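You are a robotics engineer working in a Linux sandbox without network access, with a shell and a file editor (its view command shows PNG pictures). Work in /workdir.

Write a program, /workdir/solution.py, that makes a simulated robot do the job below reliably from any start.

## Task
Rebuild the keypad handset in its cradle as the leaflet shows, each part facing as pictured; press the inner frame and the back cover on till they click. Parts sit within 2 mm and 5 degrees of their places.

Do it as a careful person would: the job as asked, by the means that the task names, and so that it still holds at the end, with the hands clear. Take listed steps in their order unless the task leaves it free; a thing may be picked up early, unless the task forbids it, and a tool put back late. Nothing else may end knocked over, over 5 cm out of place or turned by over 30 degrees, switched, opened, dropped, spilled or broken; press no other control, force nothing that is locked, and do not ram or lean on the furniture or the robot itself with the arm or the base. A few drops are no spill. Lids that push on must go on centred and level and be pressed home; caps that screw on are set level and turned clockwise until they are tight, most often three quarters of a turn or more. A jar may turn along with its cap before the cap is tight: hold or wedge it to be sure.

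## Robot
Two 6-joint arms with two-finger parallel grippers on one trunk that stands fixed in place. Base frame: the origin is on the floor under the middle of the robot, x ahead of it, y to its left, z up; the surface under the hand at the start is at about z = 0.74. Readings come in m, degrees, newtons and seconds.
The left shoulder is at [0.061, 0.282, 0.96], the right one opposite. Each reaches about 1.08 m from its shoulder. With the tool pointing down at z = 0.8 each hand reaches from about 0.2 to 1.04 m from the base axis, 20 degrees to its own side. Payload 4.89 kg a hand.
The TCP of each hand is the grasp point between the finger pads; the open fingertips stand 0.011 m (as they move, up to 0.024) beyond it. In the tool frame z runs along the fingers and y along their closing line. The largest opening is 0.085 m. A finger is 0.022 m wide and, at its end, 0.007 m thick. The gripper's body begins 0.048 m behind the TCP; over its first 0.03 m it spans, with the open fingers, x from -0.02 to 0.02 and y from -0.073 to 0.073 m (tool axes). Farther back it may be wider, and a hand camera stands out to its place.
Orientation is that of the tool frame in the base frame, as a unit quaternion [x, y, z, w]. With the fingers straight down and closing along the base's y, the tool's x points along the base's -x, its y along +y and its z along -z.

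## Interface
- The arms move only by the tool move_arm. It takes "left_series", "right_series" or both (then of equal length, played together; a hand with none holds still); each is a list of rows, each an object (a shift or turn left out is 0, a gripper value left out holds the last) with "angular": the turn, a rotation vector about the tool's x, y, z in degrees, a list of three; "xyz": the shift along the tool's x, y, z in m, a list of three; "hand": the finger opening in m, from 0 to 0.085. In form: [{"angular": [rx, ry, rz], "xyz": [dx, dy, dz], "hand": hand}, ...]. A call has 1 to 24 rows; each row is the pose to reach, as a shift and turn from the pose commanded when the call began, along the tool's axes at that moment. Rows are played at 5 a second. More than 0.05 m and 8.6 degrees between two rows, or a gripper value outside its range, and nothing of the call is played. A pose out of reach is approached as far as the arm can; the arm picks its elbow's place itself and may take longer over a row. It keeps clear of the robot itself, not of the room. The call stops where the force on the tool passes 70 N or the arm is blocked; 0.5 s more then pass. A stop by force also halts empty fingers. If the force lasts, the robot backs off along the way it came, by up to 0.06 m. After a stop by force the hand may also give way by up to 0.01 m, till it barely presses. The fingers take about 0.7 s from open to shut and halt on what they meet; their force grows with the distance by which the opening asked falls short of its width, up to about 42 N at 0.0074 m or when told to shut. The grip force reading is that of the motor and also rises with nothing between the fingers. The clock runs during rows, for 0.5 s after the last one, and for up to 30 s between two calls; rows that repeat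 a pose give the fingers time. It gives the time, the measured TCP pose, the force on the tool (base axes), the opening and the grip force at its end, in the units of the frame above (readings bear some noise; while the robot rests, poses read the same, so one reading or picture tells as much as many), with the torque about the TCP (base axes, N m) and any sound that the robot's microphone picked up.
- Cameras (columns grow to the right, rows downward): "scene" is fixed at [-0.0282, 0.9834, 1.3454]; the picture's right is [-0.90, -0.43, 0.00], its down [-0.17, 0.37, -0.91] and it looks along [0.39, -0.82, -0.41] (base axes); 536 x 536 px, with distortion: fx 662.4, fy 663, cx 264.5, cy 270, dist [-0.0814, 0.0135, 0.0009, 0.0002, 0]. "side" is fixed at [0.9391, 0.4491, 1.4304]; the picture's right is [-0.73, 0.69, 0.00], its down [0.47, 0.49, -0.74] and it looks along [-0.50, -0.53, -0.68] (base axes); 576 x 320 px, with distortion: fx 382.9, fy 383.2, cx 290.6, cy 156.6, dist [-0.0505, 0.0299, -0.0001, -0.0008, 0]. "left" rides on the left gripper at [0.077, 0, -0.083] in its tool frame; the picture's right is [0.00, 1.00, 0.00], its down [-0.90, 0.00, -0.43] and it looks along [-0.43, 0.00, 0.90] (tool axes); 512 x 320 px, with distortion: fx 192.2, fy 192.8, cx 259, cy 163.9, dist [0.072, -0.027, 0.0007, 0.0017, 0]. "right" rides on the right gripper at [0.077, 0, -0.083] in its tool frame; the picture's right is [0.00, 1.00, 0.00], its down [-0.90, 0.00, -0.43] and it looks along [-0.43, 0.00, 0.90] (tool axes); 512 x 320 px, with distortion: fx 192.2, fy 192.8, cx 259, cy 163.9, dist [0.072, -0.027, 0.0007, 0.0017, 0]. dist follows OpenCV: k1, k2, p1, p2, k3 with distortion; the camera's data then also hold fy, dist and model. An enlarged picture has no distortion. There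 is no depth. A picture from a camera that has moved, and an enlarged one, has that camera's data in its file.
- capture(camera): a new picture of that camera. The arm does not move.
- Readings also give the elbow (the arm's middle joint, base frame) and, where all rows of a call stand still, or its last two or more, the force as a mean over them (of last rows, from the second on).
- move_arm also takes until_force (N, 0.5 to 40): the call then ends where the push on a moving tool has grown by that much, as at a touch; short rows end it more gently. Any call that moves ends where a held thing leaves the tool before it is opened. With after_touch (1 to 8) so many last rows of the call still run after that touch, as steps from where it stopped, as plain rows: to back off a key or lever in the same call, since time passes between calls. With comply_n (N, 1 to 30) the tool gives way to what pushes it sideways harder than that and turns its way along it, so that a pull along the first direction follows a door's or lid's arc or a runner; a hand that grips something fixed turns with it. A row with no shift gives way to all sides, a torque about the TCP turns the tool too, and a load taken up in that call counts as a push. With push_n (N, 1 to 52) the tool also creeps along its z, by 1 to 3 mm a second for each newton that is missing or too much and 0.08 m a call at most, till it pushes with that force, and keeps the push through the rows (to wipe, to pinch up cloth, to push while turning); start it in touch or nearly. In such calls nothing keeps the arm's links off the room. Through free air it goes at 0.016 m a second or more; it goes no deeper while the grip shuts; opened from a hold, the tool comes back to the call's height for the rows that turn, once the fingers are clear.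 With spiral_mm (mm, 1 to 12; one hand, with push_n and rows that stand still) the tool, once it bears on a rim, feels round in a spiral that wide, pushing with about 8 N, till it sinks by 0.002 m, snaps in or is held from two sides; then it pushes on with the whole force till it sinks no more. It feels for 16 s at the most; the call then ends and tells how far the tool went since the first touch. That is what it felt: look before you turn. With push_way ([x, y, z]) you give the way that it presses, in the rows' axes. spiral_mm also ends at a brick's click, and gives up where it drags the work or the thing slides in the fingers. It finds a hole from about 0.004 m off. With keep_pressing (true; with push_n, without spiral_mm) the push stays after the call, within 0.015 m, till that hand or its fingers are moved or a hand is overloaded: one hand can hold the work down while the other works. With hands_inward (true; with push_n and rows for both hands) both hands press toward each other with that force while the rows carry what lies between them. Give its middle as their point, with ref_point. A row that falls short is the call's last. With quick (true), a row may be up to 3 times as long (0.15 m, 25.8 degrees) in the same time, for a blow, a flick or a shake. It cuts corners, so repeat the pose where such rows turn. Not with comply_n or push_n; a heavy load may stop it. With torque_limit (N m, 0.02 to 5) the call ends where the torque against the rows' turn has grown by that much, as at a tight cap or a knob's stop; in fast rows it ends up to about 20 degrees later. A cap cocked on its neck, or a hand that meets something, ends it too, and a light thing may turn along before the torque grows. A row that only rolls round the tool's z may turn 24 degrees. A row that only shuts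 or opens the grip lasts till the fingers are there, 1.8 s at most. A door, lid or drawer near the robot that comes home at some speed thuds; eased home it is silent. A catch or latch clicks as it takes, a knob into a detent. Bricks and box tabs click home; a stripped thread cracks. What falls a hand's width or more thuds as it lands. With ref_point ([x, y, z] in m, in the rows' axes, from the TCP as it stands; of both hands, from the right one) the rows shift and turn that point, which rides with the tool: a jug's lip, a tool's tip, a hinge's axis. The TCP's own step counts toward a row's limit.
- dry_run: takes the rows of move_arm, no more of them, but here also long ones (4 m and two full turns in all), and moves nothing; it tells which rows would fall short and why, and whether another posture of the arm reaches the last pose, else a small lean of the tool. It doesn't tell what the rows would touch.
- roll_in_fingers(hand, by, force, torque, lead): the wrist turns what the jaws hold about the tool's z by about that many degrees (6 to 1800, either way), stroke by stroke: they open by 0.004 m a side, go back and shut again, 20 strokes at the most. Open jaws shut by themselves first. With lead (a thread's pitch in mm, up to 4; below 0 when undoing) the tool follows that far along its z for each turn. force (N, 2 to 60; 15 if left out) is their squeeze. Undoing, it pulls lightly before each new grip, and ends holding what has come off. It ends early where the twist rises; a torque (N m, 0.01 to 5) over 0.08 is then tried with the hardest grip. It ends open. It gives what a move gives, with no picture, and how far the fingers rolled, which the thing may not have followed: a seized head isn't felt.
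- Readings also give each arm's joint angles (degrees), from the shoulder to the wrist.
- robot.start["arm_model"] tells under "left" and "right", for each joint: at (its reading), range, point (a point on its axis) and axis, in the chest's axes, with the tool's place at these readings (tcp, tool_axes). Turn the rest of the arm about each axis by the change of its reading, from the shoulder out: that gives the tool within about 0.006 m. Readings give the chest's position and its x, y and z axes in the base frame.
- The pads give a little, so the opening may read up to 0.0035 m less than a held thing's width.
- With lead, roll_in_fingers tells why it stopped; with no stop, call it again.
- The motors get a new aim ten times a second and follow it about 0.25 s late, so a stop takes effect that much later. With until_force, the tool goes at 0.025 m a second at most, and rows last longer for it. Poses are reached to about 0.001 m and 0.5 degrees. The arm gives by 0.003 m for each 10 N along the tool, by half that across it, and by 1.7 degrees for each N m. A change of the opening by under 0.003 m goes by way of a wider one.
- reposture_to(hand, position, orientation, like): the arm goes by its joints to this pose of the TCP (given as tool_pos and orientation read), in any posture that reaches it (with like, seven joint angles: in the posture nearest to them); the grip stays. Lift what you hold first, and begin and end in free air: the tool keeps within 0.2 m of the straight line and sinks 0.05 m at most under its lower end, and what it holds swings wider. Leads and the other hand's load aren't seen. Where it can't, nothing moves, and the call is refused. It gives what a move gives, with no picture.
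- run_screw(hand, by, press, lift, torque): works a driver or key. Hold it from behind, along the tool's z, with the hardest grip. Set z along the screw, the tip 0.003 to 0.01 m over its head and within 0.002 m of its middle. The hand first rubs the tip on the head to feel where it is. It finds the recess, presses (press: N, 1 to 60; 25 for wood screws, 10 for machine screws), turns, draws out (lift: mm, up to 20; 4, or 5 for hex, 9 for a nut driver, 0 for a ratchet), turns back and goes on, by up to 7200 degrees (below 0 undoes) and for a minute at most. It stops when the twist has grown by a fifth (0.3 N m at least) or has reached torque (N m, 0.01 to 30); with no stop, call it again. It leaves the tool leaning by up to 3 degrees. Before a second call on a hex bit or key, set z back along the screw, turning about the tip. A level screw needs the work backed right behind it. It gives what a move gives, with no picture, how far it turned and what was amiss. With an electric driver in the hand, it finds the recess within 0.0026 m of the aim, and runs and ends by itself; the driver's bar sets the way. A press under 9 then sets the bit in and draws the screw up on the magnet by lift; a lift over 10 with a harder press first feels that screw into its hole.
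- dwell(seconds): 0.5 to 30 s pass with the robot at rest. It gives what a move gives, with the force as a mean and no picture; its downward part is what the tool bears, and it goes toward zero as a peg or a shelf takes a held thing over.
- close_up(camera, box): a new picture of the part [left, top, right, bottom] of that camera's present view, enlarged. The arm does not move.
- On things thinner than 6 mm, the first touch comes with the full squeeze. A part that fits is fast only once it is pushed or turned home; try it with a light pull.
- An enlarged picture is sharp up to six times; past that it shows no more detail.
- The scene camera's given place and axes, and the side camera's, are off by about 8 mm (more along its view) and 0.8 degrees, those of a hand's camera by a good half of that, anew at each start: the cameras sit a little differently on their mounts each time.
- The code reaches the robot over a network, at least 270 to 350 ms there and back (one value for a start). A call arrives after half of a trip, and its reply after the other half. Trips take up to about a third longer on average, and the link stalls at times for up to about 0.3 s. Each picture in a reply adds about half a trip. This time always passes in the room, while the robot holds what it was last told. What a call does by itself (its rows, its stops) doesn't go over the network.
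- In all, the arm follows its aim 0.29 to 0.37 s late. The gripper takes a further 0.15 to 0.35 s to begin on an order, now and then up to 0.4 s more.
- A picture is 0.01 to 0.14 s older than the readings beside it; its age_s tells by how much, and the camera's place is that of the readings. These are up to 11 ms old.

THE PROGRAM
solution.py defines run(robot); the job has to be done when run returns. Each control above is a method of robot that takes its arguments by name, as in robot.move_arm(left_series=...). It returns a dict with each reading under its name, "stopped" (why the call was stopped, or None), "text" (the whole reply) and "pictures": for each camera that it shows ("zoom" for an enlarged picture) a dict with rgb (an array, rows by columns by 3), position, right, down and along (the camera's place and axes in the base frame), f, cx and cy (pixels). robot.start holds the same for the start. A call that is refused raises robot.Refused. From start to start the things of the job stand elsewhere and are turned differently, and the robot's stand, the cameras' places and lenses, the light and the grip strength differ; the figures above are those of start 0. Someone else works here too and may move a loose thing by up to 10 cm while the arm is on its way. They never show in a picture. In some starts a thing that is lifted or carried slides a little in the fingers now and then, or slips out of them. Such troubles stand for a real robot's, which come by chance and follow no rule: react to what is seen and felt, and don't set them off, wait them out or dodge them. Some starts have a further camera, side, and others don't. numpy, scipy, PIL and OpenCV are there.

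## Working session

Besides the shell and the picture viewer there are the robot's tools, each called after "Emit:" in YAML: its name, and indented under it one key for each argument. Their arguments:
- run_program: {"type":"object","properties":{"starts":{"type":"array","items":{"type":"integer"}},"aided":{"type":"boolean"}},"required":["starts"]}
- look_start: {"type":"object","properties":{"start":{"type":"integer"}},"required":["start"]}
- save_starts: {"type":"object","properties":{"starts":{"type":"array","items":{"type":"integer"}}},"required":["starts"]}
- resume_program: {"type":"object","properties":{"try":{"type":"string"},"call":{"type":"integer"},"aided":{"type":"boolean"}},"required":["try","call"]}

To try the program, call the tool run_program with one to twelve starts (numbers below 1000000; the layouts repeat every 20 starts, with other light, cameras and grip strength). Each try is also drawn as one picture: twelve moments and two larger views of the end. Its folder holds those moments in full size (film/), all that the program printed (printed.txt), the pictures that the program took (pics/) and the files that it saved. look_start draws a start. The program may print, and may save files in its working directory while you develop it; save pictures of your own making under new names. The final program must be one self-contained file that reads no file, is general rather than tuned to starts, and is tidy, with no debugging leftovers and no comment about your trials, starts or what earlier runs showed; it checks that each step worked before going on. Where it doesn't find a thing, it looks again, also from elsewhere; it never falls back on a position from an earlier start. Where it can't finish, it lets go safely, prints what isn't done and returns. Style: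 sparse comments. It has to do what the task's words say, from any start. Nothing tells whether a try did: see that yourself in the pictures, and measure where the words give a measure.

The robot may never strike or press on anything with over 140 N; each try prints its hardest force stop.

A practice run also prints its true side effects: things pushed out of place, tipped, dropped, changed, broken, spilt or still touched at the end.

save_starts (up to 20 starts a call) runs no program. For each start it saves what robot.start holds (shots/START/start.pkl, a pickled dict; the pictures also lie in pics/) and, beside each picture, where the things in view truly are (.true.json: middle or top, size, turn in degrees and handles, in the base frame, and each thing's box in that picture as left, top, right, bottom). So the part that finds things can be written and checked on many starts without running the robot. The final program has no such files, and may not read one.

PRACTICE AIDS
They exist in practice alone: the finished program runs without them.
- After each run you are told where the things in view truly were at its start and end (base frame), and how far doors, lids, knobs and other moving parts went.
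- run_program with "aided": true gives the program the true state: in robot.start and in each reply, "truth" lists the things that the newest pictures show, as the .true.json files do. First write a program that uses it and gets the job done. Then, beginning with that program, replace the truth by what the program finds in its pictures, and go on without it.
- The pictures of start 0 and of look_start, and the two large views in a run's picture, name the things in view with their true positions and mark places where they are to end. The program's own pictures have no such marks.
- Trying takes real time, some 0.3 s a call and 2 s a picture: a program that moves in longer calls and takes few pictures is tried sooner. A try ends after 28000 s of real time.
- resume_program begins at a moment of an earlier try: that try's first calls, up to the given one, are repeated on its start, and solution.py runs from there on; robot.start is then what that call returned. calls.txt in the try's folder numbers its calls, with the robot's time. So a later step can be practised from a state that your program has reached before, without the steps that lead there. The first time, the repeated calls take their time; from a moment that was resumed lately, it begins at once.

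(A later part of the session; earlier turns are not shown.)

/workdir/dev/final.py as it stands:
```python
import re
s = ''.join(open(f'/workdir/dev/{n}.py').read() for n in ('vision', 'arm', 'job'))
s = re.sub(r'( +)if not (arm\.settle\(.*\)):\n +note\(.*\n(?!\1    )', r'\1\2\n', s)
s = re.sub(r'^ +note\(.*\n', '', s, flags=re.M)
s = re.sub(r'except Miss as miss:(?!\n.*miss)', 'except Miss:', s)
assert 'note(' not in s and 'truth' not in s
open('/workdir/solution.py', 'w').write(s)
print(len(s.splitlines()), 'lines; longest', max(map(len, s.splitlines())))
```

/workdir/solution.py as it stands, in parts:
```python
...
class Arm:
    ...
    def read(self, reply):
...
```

Emit:
run_program:
  starts: [91,92,93,94,95,96,97,98,99,100,103,104]
  aided: true

```text
start 91: the program ran to its end; ended at 980 s after 590 calls; force stops 0; side effects: none; picture: runs/041_start91/film.png
truly, at the start (base frame, m): white keypad middle [0.363, 0.095, 0.756], turned -90.0 degrees; silver display middle [0.463, 0.095, 0.756], turned -90.0 degrees; small black earpiece middle [0.488, 0.165, 0.756], turned -90.0 degrees; green main board middle [0.413, 0.245, 0.756], turned -90.0 degrees; square phone camera middle [0.413, 0.165, 0.758], turned -90.0 degrees; round vibration motor middle [0.338, 0.165, 0.757], turned -90.0 degrees; gold loudspeaker middle [0.493, -0.17, 0.757], turned -90.0 degrees; orange sim card middle [0.428, -0.17, 0.755], turned -90.0 degrees; yellow battery middle [0.343, -0.17, 0.758], turned -90.0 degrees; grey inner frame middle [0.413, -0.095, 0.759], turned -90.0 degrees; blue back cover middle [0.507, -0.272, 0.755], turned 146.0 degrees; keypad phone leaflet middle [0.703, 0.046, 0.873], turned -93.0 degrees; yellow spares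 carton middle [0.917, -0.472, 0.815], turned -86.0 degrees; white spares carton middle [0.92, -0.465, 0.785], turned -93.0 degrees; teal spares carton middle [0.918, -0.47, 0.755], turned -88.0 degrees
truly, at the end (base frame, m): white keypad middle [0.387, -0.001, 0.765], turned -89.0 degrees; silver display middle [0.433, -0.001, 0.765], turned -90.0 degrees; small black earpiece middle [0.461, 0.0, 0.765], turned -90.0 degrees; green main board middle [0.413, -0.001, 0.768], turned -89.0 degrees; square phone camera middle [0.46, -0.001, 0.772], turned -90.0 degrees; round vibration motor middle [0.446, -0.001, 0.77], turned -89.0 degrees; gold loudspeaker middle [0.37, -0.001, 0.772], turned -90.0 degrees; orange sim card middle [0.409, -0.001, 0.77], turned -89.0 degrees; yellow battery middle [0.409, -0.001, 0.774], turned -89.0 degrees; grey inner frame middle [0.413, -0.001, 0.772], turned -89.0 degrees; blue back cover middle [0.413, -0.001, 0.771], turned -89.0 degrees
earpiece: fitted
display: fitted
keypad: fitted
main board: it slipped out of the fingers
main board: it slipped out of the fingers
main board: fitted
vibration motor: fitted
camera: fitted
inner frame: fitted with a click
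loudspeaker: fitted
SIM card: fitted
battery: fitted
back cover: fitted with a click

start 92: the program ran to its end; ended at 867 s after 493 calls; force stops 0; side effects: none; picture: runs/041_start92/film.png
truly, at the start (base frame, m): white keypad middle [0.363, 0.145, 0.756], turned -90.0 degrees; silver display middle [0.463, 0.145, 0.756], turned -90.0 degrees; small black earpiece middle [0.488, 0.215, 0.756], turned -90.0 degrees; green main board middle [0.413, 0.295, 0.756], turned -90.0 degrees; square phone camera middle [0.413, 0.215, 0.758], turned -90.0 degrees; round vibration motor middle [0.338, 0.215, 0.757], turned -90.0 degrees; gold loudspeaker middle [0.493, -0.12, 0.757], turned -90.0 degrees; orange sim card middle [0.428, -0.12, 0.755], turned -90.0 degrees; yellow battery middle [0.343, -0.12, 0.758], turned -90.0 degrees; grey inner frame middle [0.413, -0.045, 0.759], turned -90.0 degrees; blue back cover middle [0.401, -0.283, 0.753], turned 53.0 degrees; keypad phone leaflet middle [0.7, 0.051, 0.873], turned -87.0 degrees; blue front shell middle [0.413, 0.05, 0.767], turned -90.0 degrees; aluminium cradle middle [0.413, 0.05, 0.757], turned -90.0 degrees; green work board middle [0.413, 0.05, 0.747], turned -90.0 degrees
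truly, at the end (base frame, m): white keypad middle [0.388, 0.05, 0.765], turned -90.0 degrees; silver display middle [0.434, 0.05, 0.765], turned -90.0 degrees; small black earpiece middle [0.462, 0.05, 0.765], turned -89.0 degrees; green main board middle [0.414, 0.05, 0.768], turned -90.0 degrees; square phone camera middle [0.461, 0.05, 0.772], turned -90.0 degrees; gold loudspeaker middle [0.371, 0.05, 0.772], turned -90.0 degrees; orange sim card middle [0.409, 0.05, 0.77], turned -90.0 degrees; yellow battery middle [0.409, 0.05, 0.774], turned -90.0 degrees; grey inner frame middle [0.414, 0.05, 0.772], turned -90.0 degrees; blue back cover middle [0.414, 0.05, 0.771], turned -90.0 degrees
earpiece: fitted
display: it slipped out of the fingers
display: fitted
keypad: fitted
main board: fitted
vibration motor: fitted
camera: fitted
inner frame: fitted with a click
loudspeaker: fitted
SIM card: fitted
battery: fitted
back cover: fitted with a click

start 93: the program ran to its end; ended at 719 s after 445 calls; force stops 0; side effects: none; picture: runs/041_start93/film.png
truly, at the start (base frame, m): white keypad middle [0.363, 0.145, 0.756], turned -90.0 degrees; silver display middle [0.463, 0.145, 0.756], turned -90.0 degrees; small black earpiece middle [0.488, 0.215, 0.756], turned -90.0 degrees; green main board middle [0.413, 0.295, 0.756], turned -90.0 degrees; square phone camera middle [0.413, 0.215, 0.758], turned -90.0 degrees; round vibration motor middle [0.338, 0.215, 0.757], turned -90.0 degrees; gold loudspeaker middle [0.493, -0.12, 0.757], turned -90.0 degrees; orange sim card middle [0.428, -0.12, 0.755], turned -90.0 degrees; yellow battery middle [0.343, -0.12, 0.758], turned -90.0 degrees; grey inner frame middle [0.413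, -0.045, 0.759], turned -90.0 degrees; blue back cover middle [0.393, -0.265, 0.755], turned -161.0 degrees; keypad phone leaflet middle [0.707, 0.07, 0.873], turned -82.0 degrees; blue front shell middle [0.413, 0.05, 0.767], turned -90.0 degrees; aluminium cradle middle [0.413, 0.05, 0.757], turned -90.0 degrees; green work board middle [0.413, 0.05, 0.747], turned -90.0 degrees; yellow spares carton middle [0.917, -0.422, 0.815], turned -86.0 degrees
truly, at the end (base frame, m): white keypad middle [0.387, 0.051, 0.765], turned -90.0 degrees; silver display middle [0.433, 0.051, 0.765], turned -90.0 degrees; small black earpiece middle [0.462, 0.051, 0.765], turned -90.0 degrees; green main board middle [0.413, 0.05, 0.768], turned -90.0 degrees; square phone camera middle [0.461, 0.05, 0.772], turned -89.0 degrees; yellow battery middle [0.409, 0.051, 0.774], turned -90.0 degrees; grey inner frame middle [0.414, 0.05, 0.772], turned -90.0 degrees; blue back cover middle [0.414, 0.05, 0.771], turned -90.0 degrees
earpiece: fitted
display: fitted
keypad: fitted
main board: fitted
vibration motor: fitted
camera: fitted
inner frame: fitted with a click
loudspeaker: fitted
SIM card: fitted
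battery: fitted
back cover: fitted with a click

start 94: the program ran to its end; ended at 861 s after 490 calls; force stops 0; side effects: none; picture: runs/041_start94/film.png
truly, at the start (base frame, m): white keypad middle [0.363, 0.145, 0.756], turned -90.0 degrees; silver display middle [0.463, 0.145, 0.756], turned -90.0 degrees; small black earpiece middle [0.488, 0.215, 0.756], turned -90.0 degrees; green main board middle [0.413, 0.295, 0.756], turned -90.0 degrees; square phone camera middle [0.413, 0.215, 0.758], turned -90.0 degrees; round vibration motor middle [0.338, 0.215, 0.757], turned -90.0 degrees; gold loudspeaker middle [0.493, -0.12, 0.757], turned -90.0 degrees; orange sim card middle [0.428, -0.12, 0.755], turned -90.0 degrees; yellow battery middle [0.343, -0.12, 0.758], turned -90.0 degrees; grey inner frame middle [0.413, -0.045, 0.759], turned -90.0 degrees; blue back cover middle [0.433, -0.228, 0.755], turned 87.0 degrees; keypad phone leaflet middle [0.697, 0.037, 0.873], turned -83.0 degrees; yellow spares carton middle [0.917, -0.422, 0.815], turned -86.0 degrees; blue front shell middle [0.413, 0.05, 0.767], turned -90.0 degrees; white spares carton middle [0.92, -0.415, 0.785], turned -93.0 degrees; aluminium cradle middle [0.413, 0.05, 0.757], turned -90.0 degrees
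truly, at the end (base frame, m): white keypad middle [0.387, 0.05, 0.765], turned -90.0 degrees; silver display middle [0.432, 0.05, 0.765], turned -90.0 degrees; small black earpiece middle [0.461, 0.05, 0.765], turned -91.0 degrees; green main board middle [0.413, 0.05, 0.768], turned -90.0 degrees; square phone camera middle [0.46, 0.05, 0.772], turned -90.0 degrees; gold loudspeaker middle [0.37, 0.05, 0.772], turned -90.0 degrees; orange sim card middle [0.409, 0.05, 0.77], turned -90.0 degrees; yellow battery middle [0.408, 0.05, 0.774], turned -90.0 degrees; grey inner frame middle [0.413, 0.05, 0.772], turned -90.0 degrees; blue back cover middle [0.413, 0.05, 0.771], turned -90.0 degrees
earpiece: fitted
display: fitted
keypad: fitted
main board: fitted
vibration motor: fitted
camera: fitted
inner frame: fitted with a click
loudspeaker: fitted
SIM card: fitted
battery: fitted
back cover: it slipped out of the fingers
back cover: fitted with a click

start 95: the program ran to its end; ended at 796 s after 462 calls; force stops 0; side effects: none; picture: runs/041_start95/film.png
truly, at the start (base frame, m): white keypad middle [0.363, 0.145, 0.756], turned -90.0 degrees; silver display middle [0.463, 0.145, 0.756], turned -90.0 degrees; small black earpiece middle [0.488, 0.215, 0.756], turned -90.0 degrees; green main board middle [0.413, 0.295, 0.756], turned -90.0 degrees; square phone camera middle [0.413, 0.215, 0.758], turned -90.0 degrees; round vibration motor middle [0.338, 0.215, 0.757], turned -90.0 degrees; gold loudspeaker middle [0.493, -0.12, 0.757], turned -90.0 degrees; orange sim card middle [0.428, -0.12, 0.755], turned -90.0 degrees; yellow battery middle [0.343, -0.12, 0.758], turned -90.0 degrees; grey inner frame middle [0.413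, -0.045, 0.759], turned -90.0 degrees; blue back cover middle [0.375, -0.228, 0.755], turned 91.0 degrees; keypad phone leaflet middle [0.711, 0.059, 0.873], turned -86.0 degrees; blue front shell middle [0.413, 0.05, 0.767], turned -90.0 degrees; aluminium cradle middle [0.413, 0.05, 0.757], turned -90.0 degrees; yellow spares carton middle [0.917, -0.422, 0.815], turned -86.0 degrees; green work board middle [0.413, 0.05, 0.747], turned -90.0 degrees
truly, at the end (base frame, m): white keypad middle [0.388, 0.051, 0.765], turned -90.0 degrees; silver display middle [0.433, 0.051, 0.765], turned -90.0 degrees; small black earpiece middle [0.462, 0.05, 0.765], turned -90.0 degrees; green main board middle [0.414, 0.05, 0.768], turned -90.0 degrees; square phone camera middle [0.461, 0.05, 0.772], turned -90.0 degrees; round vibration motor middle [0.447, 0.05, 0.77], turned -90.0 degrees; gold loudspeaker middle [0.37, 0.05, 0.772], turned -90.0 degrees; orange sim card middle [0.409, 0.05, 0.77], turned -89.0 degrees; yellow battery middle [0.409, 0.05, 0.774], turned -90.0 degrees; grey inner frame middle [0.414, 0.05, 0.772], turned -90.0 degrees; blue back cover middle [0.414, 0.05, 0.771], turned -90.0 degrees
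earpiece: fitted
display: fitted
keypad: fitted
main board: fitted
vibration motor: fitted
camera: fitted
inner frame: fitted with a click
loudspeaker: fitted
SIM card: fitted
battery: fitted
back cover: fitted with a click

start 96: the program ran to its end; ended at 769 s after 448 calls; force stops 0; side effects: none; picture: runs/041_start96/film.png
truly, at the start (base frame, m): white keypad middle [0.363, 0.145, 0.756], turned -90.0 degrees; silver display middle [0.463, 0.145, 0.756], turned -90.0 degrees; small black earpiece middle [0.488, 0.215, 0.756], turned -90.0 degrees; green main board middle [0.413, 0.295, 0.756], turned -90.0 degrees; square phone camera middle [0.413, 0.215, 0.758], turned -90.0 degrees; round vibration motor middle [0.338, 0.215, 0.757], turned -90.0 degrees; gold loudspeaker middle [0.493, -0.12, 0.757], turned -90.0 degrees; orange sim card middle [0.428, -0.12, 0.755], turned -90.0 degrees; yellow battery middle [0.343, -0.12, 0.758], turned -90.0 degrees; grey inner frame middle [0.413, -0.045, 0.759], turned -90.0 degrees; blue back cover middle [0.453, -0.221, 0.755], turned -83.0 degrees; keypad phone leaflet middle [0.677, 0.012, 0.873], turned -92.0 degrees; yellow spares carton middle [0.917, -0.422, 0.815], turned -86.0 degrees; white spares carton middle [0.92, -0.415, 0.785], turned -93.0 degrees; teal spares carton middle [0.918, -0.42, 0.755], turned -88.0 degrees
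truly, at the end (base frame, m): white keypad middle [0.388, 0.051, 0.765], turned -90.0 degrees; silver display middle [0.433, 0.05, 0.765], turned -90.0 degrees; small black earpiece middle [0.462, 0.05, 0.765], turned -90.0 degrees; green main board middle [0.413, 0.05, 0.768], turned -90.0 degrees; square phone camera middle [0.461, 0.05, 0.772], turned -91.0 degrees; gold loudspeaker middle [0.371, 0.051, 0.772], turned -90.0 degrees; yellow battery middle [0.409, 0.051, 0.774], turned -90.0 degrees; grey inner frame middle [0.414, 0.051, 0.772], turned -90.0 degrees; blue back cover middle [0.414, 0.051, 0.771], turned -90.0 degrees; keypad phone leaflet middle [0.677, 0.012, 0.873], turned -92.0 degrees
earpiece: fitted
display: fitted
keypad: fitted
main board: fitted
vibration motor: fitted
camera: fitted
inner frame: fitted with a click
loudspeaker: fitted
SIM card: fitted
battery: fitted
back cover: fitted with a click

start 97: the program ran to its end; ended at 727 s after 440 calls; force stops 0; side effects: none; picture: runs/041_start97/film.png
truly, at the start (base frame, m): white keypad middle [0.413, 0.145, 0.756], turned -90.0 degrees; silver display middle [0.513, 0.145, 0.756], turned -90.0 degrees; small black earpiece middle [0.538, 0.215, 0.756], turned -90.0 degrees; green main board middle [0.463, 0.295, 0.756], turned -90.0 degrees; square phone camera middle [0.463, 0.215, 0.758], turned -90.0 degrees; round vibration motor middle [0.388, 0.215, 0.757], turned -90.0 degrees; gold loudspeaker middle [0.543, -0.12, 0.757], turned -90.0 degrees; orange sim card middle [0.478, -0.12, 0.755], turned -90.0 degrees; yellow battery middle [0.393, -0.12, 0.758], turned -90.0 degrees; grey inner frame middle [0.463, -0.045, 0.759], turned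 -90.0 degrees; blue back cover middle [0.42, -0.242, 0.755], turned -53.0 degrees; keypad phone leaflet middle [0.739, -0.026, 0.873], turned -94.0 degrees; blue front shell middle [0.463, 0.05, 0.767], turned -90.0 degrees; aluminium cradle middle [0.463, 0.05, 0.757], turned -90.0 degrees; green work board middle [0.463, 0.05, 0.747], turned -90.0 degrees
truly, at the end (base frame, m): white keypad middle [0.437, 0.05, 0.765], turned -90.0 degrees; silver display middle [0.483, 0.051, 0.765], turned -90.0 degrees; small black earpiece middle [0.512, 0.051, 0.765], turned -90.0 degrees; green main board middle [0.463, 0.05, 0.768], turned -90.0 degrees; square phone camera middle [0.511, 0.051, 0.772], turned -93.0 degrees; gold loudspeaker middle [0.421, 0.05, 0.772], turned -88.0 degrees; orange sim card middle [0.459, 0.05, 0.77], turned -89.0 degrees; yellow battery middle [0.459, 0.05, 0.774], turned -90.0 degrees; grey inner frame middle [0.464, 0.051, 0.772], turned -90.0 degrees; blue back cover middle [0.464, 0.051, 0.771], turned -90.0 degrees; keypad phone leaflet middle [0.739, -0.026, 0.873], turned -94.0 degrees
earpiece: fitted
display: fitted
keypad: fitted
main board: fitted
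vibration motor: fitted
camera: fitted
inner frame: fitted with a click
loudspeaker: fitted
SIM card: fitted
battery: fitted
back cover: fitted with a click

start 98: the program ran to its end; ended at 724 s after 443 calls; force stops 0; side effects: none; picture: runs/041_start98/film.png
truly, at the start (base frame, m): white keypad middle [0.413, 0.145, 0.756], turned -90.0 degrees; silver display middle [0.513, 0.145, 0.756], turned -90.0 degrees; small black earpiece middle [0.538, 0.215, 0.756], turned -90.0 degrees; green main board middle [0.463, 0.295, 0.756], turned -90.0 degrees; square phone camera middle [0.463, 0.215, 0.758], turned -90.0 degrees; round vibration motor middle [0.388, 0.215, 0.757], turned -90.0 degrees; gold loudspeaker middle [0.543, -0.12, 0.757], turned -90.0 degrees; orange sim card middle [0.478, -0.12, 0.755], turned -90.0 degrees; yellow battery middle [0.393, -0.12, 0.758], turned -90.0 degrees; grey inner frame middle [0.463, -0.045, 0.759], turned -90.0 degrees; blue back cover middle [0.394, -0.23, 0.755], turned -5.0 degrees; keypad phone leaflet middle [0.769, 0.013, 0.873], turned -80.0 degrees
truly, at the end (base frame, m): white keypad middle [0.437, 0.05, 0.765], turned -90.0 degrees; silver display middle [0.482, 0.05, 0.765], turned -90.0 degrees; small black earpiece middle [0.511, 0.051, 0.765], turned -90.0 degrees; green main board middle [0.463, 0.05, 0.768], turned -90.0 degrees; square phone camera middle [0.51, 0.05, 0.772], turned -89.0 degrees; gold loudspeaker middle [0.42, 0.05, 0.772], turned -90.0 degrees; orange sim card middle [0.458, 0.051, 0.77], turned -90.0 degrees; yellow battery middle [0.458, 0.05, 0.774], turned -90.0 degrees; grey inner frame middle [0.463, 0.05, 0.772], turned -90.0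 degrees; blue back cover middle [0.463, 0.05, 0.771], turned -90.0 degrees
earpiece: fitted
display: fitted
keypad: fitted
main board: fitted
vibration motor: fitted
camera: fitted
inner frame: fitted with a click
loudspeaker: fitted
SIM card: fitted
battery: fitted
back cover: fitted with a click

start 99: the program ran to its end; ended at 766 s after 466 calls; force stops 0; side effects: none; picture: runs/041_start99/film.png
truly, at the start (base frame, m): white keypad middle [0.363, 0.145, 0.756], turned -90.0 degrees; silver display middle [0.463, 0.145, 0.756], turned -90.0 degrees; small black earpiece middle [0.488, 0.215, 0.756], turned -90.0 degrees; green main board middle [0.413, 0.295, 0.756], turned -90.0 degrees; square phone camera middle [0.413, 0.215, 0.758], turned -90.0 degrees; round vibration motor middle [0.338, 0.215, 0.757], turned -90.0 degrees; gold loudspeaker middle [0.493, -0.12, 0.757], turned -90.0 degrees; orange sim card middle [0.428, -0.12, 0.755], turned -90.0 degrees; yellow battery middle [0.343, -0.12, 0.758], turned -90.0 degrees; grey inner frame middle [0.413, -0.045, 0.759], turned -90.0 degrees; blue back cover middle [0.446, -0.206, 0.755], turned 37.0 degrees; blue front shell middle [0.413, 0.05, 0.767], turned -90.0 degrees; keypad phone leaflet middle [0.713, 0.036, 0.873], turned -95.0 degrees; aluminium cradle middle [0.413, 0.05, 0.757], turned -90.0 degrees; green work board middle [0.413, 0.05, 0.747], turned -90.0 degrees
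truly, at the end (base frame, m): white keypad middle [0.387, 0.05, 0.765], turned -90.0 degrees; silver display middle [0.433, 0.05, 0.765], turned -90.0 degrees; small black earpiece middle [0.461, 0.05, 0.765], turned -91.0 degrees; green main board middle [0.413, 0.05, 0.768], turned -90.0 degrees; square phone camera middle [0.46, 0.05, 0.772], turned -90.0 degrees; round vibration motor middle [0.446, 0.049, 0.77], turned -89.0 degrees; gold loudspeaker middle [0.37, 0.05, 0.772], turned -90.0 degrees; orange sim card middle [0.408, 0.05, 0.77], turned -90.0 degrees; yellow battery middle [0.408, 0.05, 0.774], turned -90.0 degrees; grey inner frame middle [0.413, 0.05, 0.772], turned -90.0 degrees; blue back cover middle [0.413, 0.05, 0.771], turned -90.0 degrees
earpiece: fitted
display: fitted
keypad: fitted
main board: fitted
vibration motor: fitted
camera: fitted
inner frame: fitted with a click
loudspeaker: fitted
SIM card: fitted
battery: fitted
back cover: fitted with a click

start 100: the program ran to its end; ended at 816 s after 467 calls; force stops 0; side effects: none; picture: runs/041_start100/film.png
truly, at the start (base frame, m): white keypad middle [0.463, 0.145, 0.756], turned -90.0 degrees; silver display middle [0.563, 0.145, 0.756], turned -90.0 degrees; small black earpiece middle [0.588, 0.215, 0.756], turned -90.0 degrees; green main board middle [0.513, 0.295, 0.756], turned -90.0 degrees; square phone camera middle [0.513, 0.215, 0.758], turned -90.0 degrees; round vibration motor middle [0.438, 0.215, 0.757], turned -90.0 degrees; gold loudspeaker middle [0.593, -0.12, 0.757], turned -90.0 degrees; orange sim card middle [0.528, -0.12, 0.755], turned -90.0 degrees; yellow battery middle [0.443, -0.12, 0.758], turned -90.0 degrees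; grey inner frame middle [0.513, -0.045, 0.759], turned -90.0 degrees; blue back cover middle [0.537, -0.291, 0.753], turned -26.0 degrees; keypad phone leaflet middle [0.803, -0.01, 0.873], turned -85.0 degrees; blue front shell middle [0.513, 0.05, 0.767], turned -90.0 degrees; aluminium cradle middle [0.513, 0.05, 0.757], turned -90.0 degrees; green work board middle [0.513, 0.05, 0.747], turned -90.0 degrees
truly, at the end (base frame, m): white keypad middle [0.488, 0.05, 0.765], turned -91.0 degrees; silver display middle [0.534, 0.05, 0.765], turned -90.0 degrees; small black earpiece middle [0.562, 0.05, 0.765], turned -90.0 degrees; green main board middle [0.514, 0.05, 0.768], turned -90.0 degrees; square phone camera middle [0.561, 0.05, 0.772], turned -91.0 degrees; gold loudspeaker middle [0.471, 0.05, 0.772], turned -90.0 degrees; orange sim card middle [0.509, 0.05, 0.77], turned -90.0 degrees; yellow battery middle [0.51, 0.05, 0.774], turned -90.0 degrees; grey inner frame middle [0.514, 0.05, 0.772], turned -90.0 degrees; blue back cover middle [0.514, 0.05, 0.771], turned -90.0 degrees
earpiece: fitted
display: fitted
keypad: fitted
main board: fitted
vibration motor: fitted
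camera: fitted
inner frame: fitted with a click
loudspeaker: fitted
SIM card: fitted
battery: fitted
back cover: fitted with a click

start 103: the program ran to its end; ended at 753 s after 446 calls; force stops 0; side effects: none; picture: runs/041_start103/film.png
truly, at the start (base frame, m): white keypad middle [0.363, 0.145, 0.756], turned -90.0 degrees; silver display middle [0.463, 0.145, 0.756], turned -90.0 degrees; small black earpiece middle [0.488, 0.215, 0.756], turned -90.0 degrees; green main board middle [0.413, 0.295, 0.756], turned -90.0 degrees; square phone camera middle [0.413, 0.215, 0.758], turned -90.0 degrees; round vibration motor middle [0.338, 0.215, 0.757], turned -90.0 degrees; gold loudspeaker middle [0.493, -0.12, 0.757], turned -90.0 degrees; orange sim card middle [0.428, -0.12, 0.755], turned -90.0 degrees; yellow battery middle [0.343, -0.12, 0.758], turned -90.0 degrees; grey inner frame middle [0.413, -0.045, 0.759], turned -90.0 degrees; blue back cover middle [0.431, -0.182, 0.755], turned 84.0 degrees; keypad phone leaflet middle [0.713, 0.087, 0.873], turned -79.0 degrees; blue front shell middle [0.413, 0.05, 0.767], turned -90.0 degrees; aluminium cradle middle [0.413, 0.05, 0.757], turned -90.0 degrees; green work board middle [0.413, 0.05, 0.747], turned -90.0 degrees
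truly, at the end (base frame, m): white keypad middle [0.388, 0.05, 0.765], turned -90.0 degrees; silver display middle [0.433, 0.05, 0.765], turned -90.0 degrees; small black earpiece middle [0.462, 0.05, 0.765], turned -89.0 degrees; green main board middle [0.413, 0.05, 0.768], turned -90.0 degrees; square phone camera middle [0.461, 0.05, 0.772], turned -89.0 degrees; gold loudspeaker middle [0.37, 0.05, 0.772], turned -90.0 degrees; orange sim card middle [0.409, 0.05, 0.77], turned -89.0 degrees; yellow battery middle [0.409, 0.05, 0.774], turned -90.0 degrees; grey inner frame middle [0.414, 0.05, 0.772], turned -90.0 degrees; blue back cover middle [0.414, 0.05, 0.771], turned -90.0 degrees
earpiece: fitted
display: fitted
keypad: fitted
main board: fitted
vibration motor: fitted
camera: fitted
inner frame: fitted with a click
loudspeaker: fitted
SIM card: fitted
battery: fitted
back cover: fitted with a click

start 104: the program ran to its end; ended at 893 s after 527 calls; force stops 0; side effects: none; picture: runs/041_start104/film.png
truly, at the start (base frame, m): white keypad middle [0.413, 0.145, 0.756], turned -90.0 degrees; silver display middle [0.513, 0.145, 0.756], turned -90.0 degrees; small black earpiece middle [0.538, 0.215, 0.756], turned -90.0 degrees; green main board middle [0.463, 0.295, 0.756], turned -90.0 degrees; square phone camera middle [0.463, 0.215, 0.758], turned -90.0 degrees; round vibration motor middle [0.388, 0.215, 0.757], turned -90.0 degrees; gold loudspeaker middle [0.543, -0.12, 0.757], turned -90.0 degrees; orange sim card middle [0.478, -0.12, 0.755], turned -90.0 degrees; yellow battery middle [0.393, -0.12, 0.758], turned -90.0 degrees; grey inner frame middle [0.463, -0.045, 0.759], turned -90.0 degrees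; blue back cover middle [0.51, -0.283, 0.753], turned 69.0 degrees; keypad phone leaflet middle [0.733, 0.128, 0.873], turned -88.0 degrees; blue front shell middle [0.463, 0.05, 0.767], turned -90.0 degrees; aluminium cradle middle [0.463, 0.05, 0.757], turned -90.0 degrees; green work board middle [0.463, 0.05, 0.747], turned -90.0 degrees
truly, at the end (base frame, m): white keypad middle [0.437, 0.05, 0.765], turned -90.0 degrees; silver display middle [0.482, 0.05, 0.765], turned -90.0 degrees; small black earpiece middle [0.511, 0.05, 0.765], turned -90.0 degrees; green main board middle [0.463, 0.05, 0.768], turned -90.0 degrees; square phone camera middle [0.51, 0.05, 0.772], turned -91.0 degrees; round vibration motor middle [0.495, 0.05, 0.77], turned -91.0 degrees; gold loudspeaker middle [0.42, 0.05, 0.772], turned -90.0 degrees; orange sim card middle [0.458, 0.05, 0.77], turned -90.0 degrees; yellow battery middle [0.458, 0.05, 0.774], turned -89.0 degrees; grey inner frame middle [0.463, 0.05, 0.772], turned -90.0 degrees; blue back cover middle [0.463, 0.05, 0.771], turned -90.0 degrees; keypad phone leaflet middle [0.733, 0.128, 0.873], turned -88.0 degrees
earpiece: fitted
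display: fitted
keypad: fitted
main board: fitted
vibration motor: fitted
camera: fitted
inner frame: it slipped out of the fingers
inner frame: fitted with a click
loudspeaker: fitted
SIM card: fitted
battery: it slipped out of the fingers
battery: fitted
back cover: fitted with a click
```

```bash
cd /workdir; python3 dev/digest.py 041 | cut -c1-420
```

```text
== 041_start91
   main bo@151: MISS@163[it slipped out of the ] RES(1.7,51.0,t22,y-0) - look LIES(415,51,756.4,t22) met met met SHOVE@199(-63,1) - - look LIES(361,59,748.0,t0) met met g43/8N/d1.0 MISS@235[it slipped out of the ] - - look LIES(360,60,751.6,t9) met met g43/9N/d1.2 SETBACK - - look LIES(413,246,755.0,t0) g44/10N/d5.5 aside(-0.3,-1.3 s0.44) RES(0.2,-0.2,t1,y0) FEEL-0.20
   back co@546: SLID(-0.0,-4.3,0.3) SLID(-0.1,-4.2,0.3) RES(-0.0,0.1,t0,y-0) FEEL0.90 RES(0.4,-0.7,t0,y1)
== 041_start92
   display@79: MISS@91[it slipped out of the ] - - look LIES(439,98,756.4,t29) g44/6N/d4.6 SETBACK - - look LIES(463,145,755.0,t0) g36/6N/d5.1 RES(0.9,0.2,t1,y-0) FEEL0.15
   back co@447: RES(-0.1,0.1,t1,y-0) FEEL-0.05 RES(0.6,0.3,t1,y-0)
== 041_start93
   back co@403: RES(-0.1,0.2,t1,y-0) FEEL0.20 RES(0.5,0.7,t1,y0)
== 041_start94
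   vibrati@184: SLID(0.1,0.5,0.9) RES(2.0,0.1,t2,y-0) SHIFT RES(-0.6,0.3,t1,y-0) FEEL0.20
   back co@422: MISS@434[it slipped out of the ] - - look LIES(439,-81,748.0,t0) g50/7N/d10.4 aside(0.0,0.0 s0.00) RES(-0.0,0.1,t0,y0) FEEL0.10 RES(0.3,-0.0,t0,y0)
== 041_start95
   back co@415: RES(-0.0,-0.0,t0,y0) FEEL0.05 RES(0.5,0.4,t0,y0)
== 041_start96
   back co@406: RES(-0.6,-0.2,t0,y-0) FEEL0.95 RES(0.6,0.6,t0,y0)
== 041_start97
   back co@396: RES(-0.0,0.3,t0,y0) FEEL0.95 RES(0.6,0.5,t0,y0)
== 041_start98
   earpiec@45: SLID(-0.2,0.2,1.0) RES(-0.3,0.3,t2,y0) FEEL-0.05
   back co@403: RES(-0.3,0.3,t1,y0) FEEL0.15 RES(-0.0,0.1,t2,y-0)
== 041_start99
   SIM car@334: RES(0.4,-0.8,t1,y0) HIGH0.95 NUDGE(-0,-1) RES(0.5,0.1,t1,y0) FEEL0.25
   back co@424: RES(-0.3,-0.3,t0,y-0) FEEL0.00 RES(-0.4,0.1,t1,y-0)
== 041_start100
   SIM car@326: RES(-5.3,-0.1,t2,y-1) NUDGE(-1,0) RES(-4.2,0.3,t4,y2) NUDGE(-1,0) RES(-0.1,-0.1,t2,y-0) FEEL0.25
   back co@424: RES(-0.1,0.1,t0,y-0) FEEL1.00 RES(0.7,0.4,t0,y0)
== 041_start103
   loudspe@294: SLID(-0.1,0.1,1.3) RES(0.1,-0.2,t0,y-0) FEEL0.05
   back co@400: RES(0.0,0.0,t0,y-0) FEEL0.00 RES(0.5,0.1,t0,y0)
== 041_start104
   earpiec@45: SLID(-0.5,0.1,1.4) RES(0.1,-0.2,t2,y-0) FEEL-0.25
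   inner f@255: MISS@270[it slipped out of the ] RES(0.5,-0.1,t0,y0) FEEL-0.30
   SIM car@322: RES(4.8,0.3,t4,y-0) NUDGE(1,-0) RES(4.6,0.2,t4,y-0) NUDGE(1,-0) RES(0.7,-0.2,t1,y-0) FEEL-0.20
   battery@388: MISS@399[it slipped out of the ] - - look LIES(428,-21,753.2,t16) met g53/6N/d6.6 SETBACK - - look LIES(393,-120,755.3,t0) g34/5N/d6.3 RES(-0.4,0.1,t0,y0) FEEL-0.15
   back co@483: RES(-0.3,-0.3,t0,y-0) FEEL-0.15 RES(-0.4,-0.2,t1,y0)
```

```bash
cd /workdir && python3 dev/final.py && cmp solution.py dev/final_v9.py && python3 -m pyflakes solution.py 2>&1 | head; python3 -c "import ast;ast.parse(open('solution.py').read())" && md5sum solution.py
```

```text
1153 lines; longest 120
python3.13: No module named pyflakes
de702d79109a3b6bdbf6a1868bbcee59  solution.py
```

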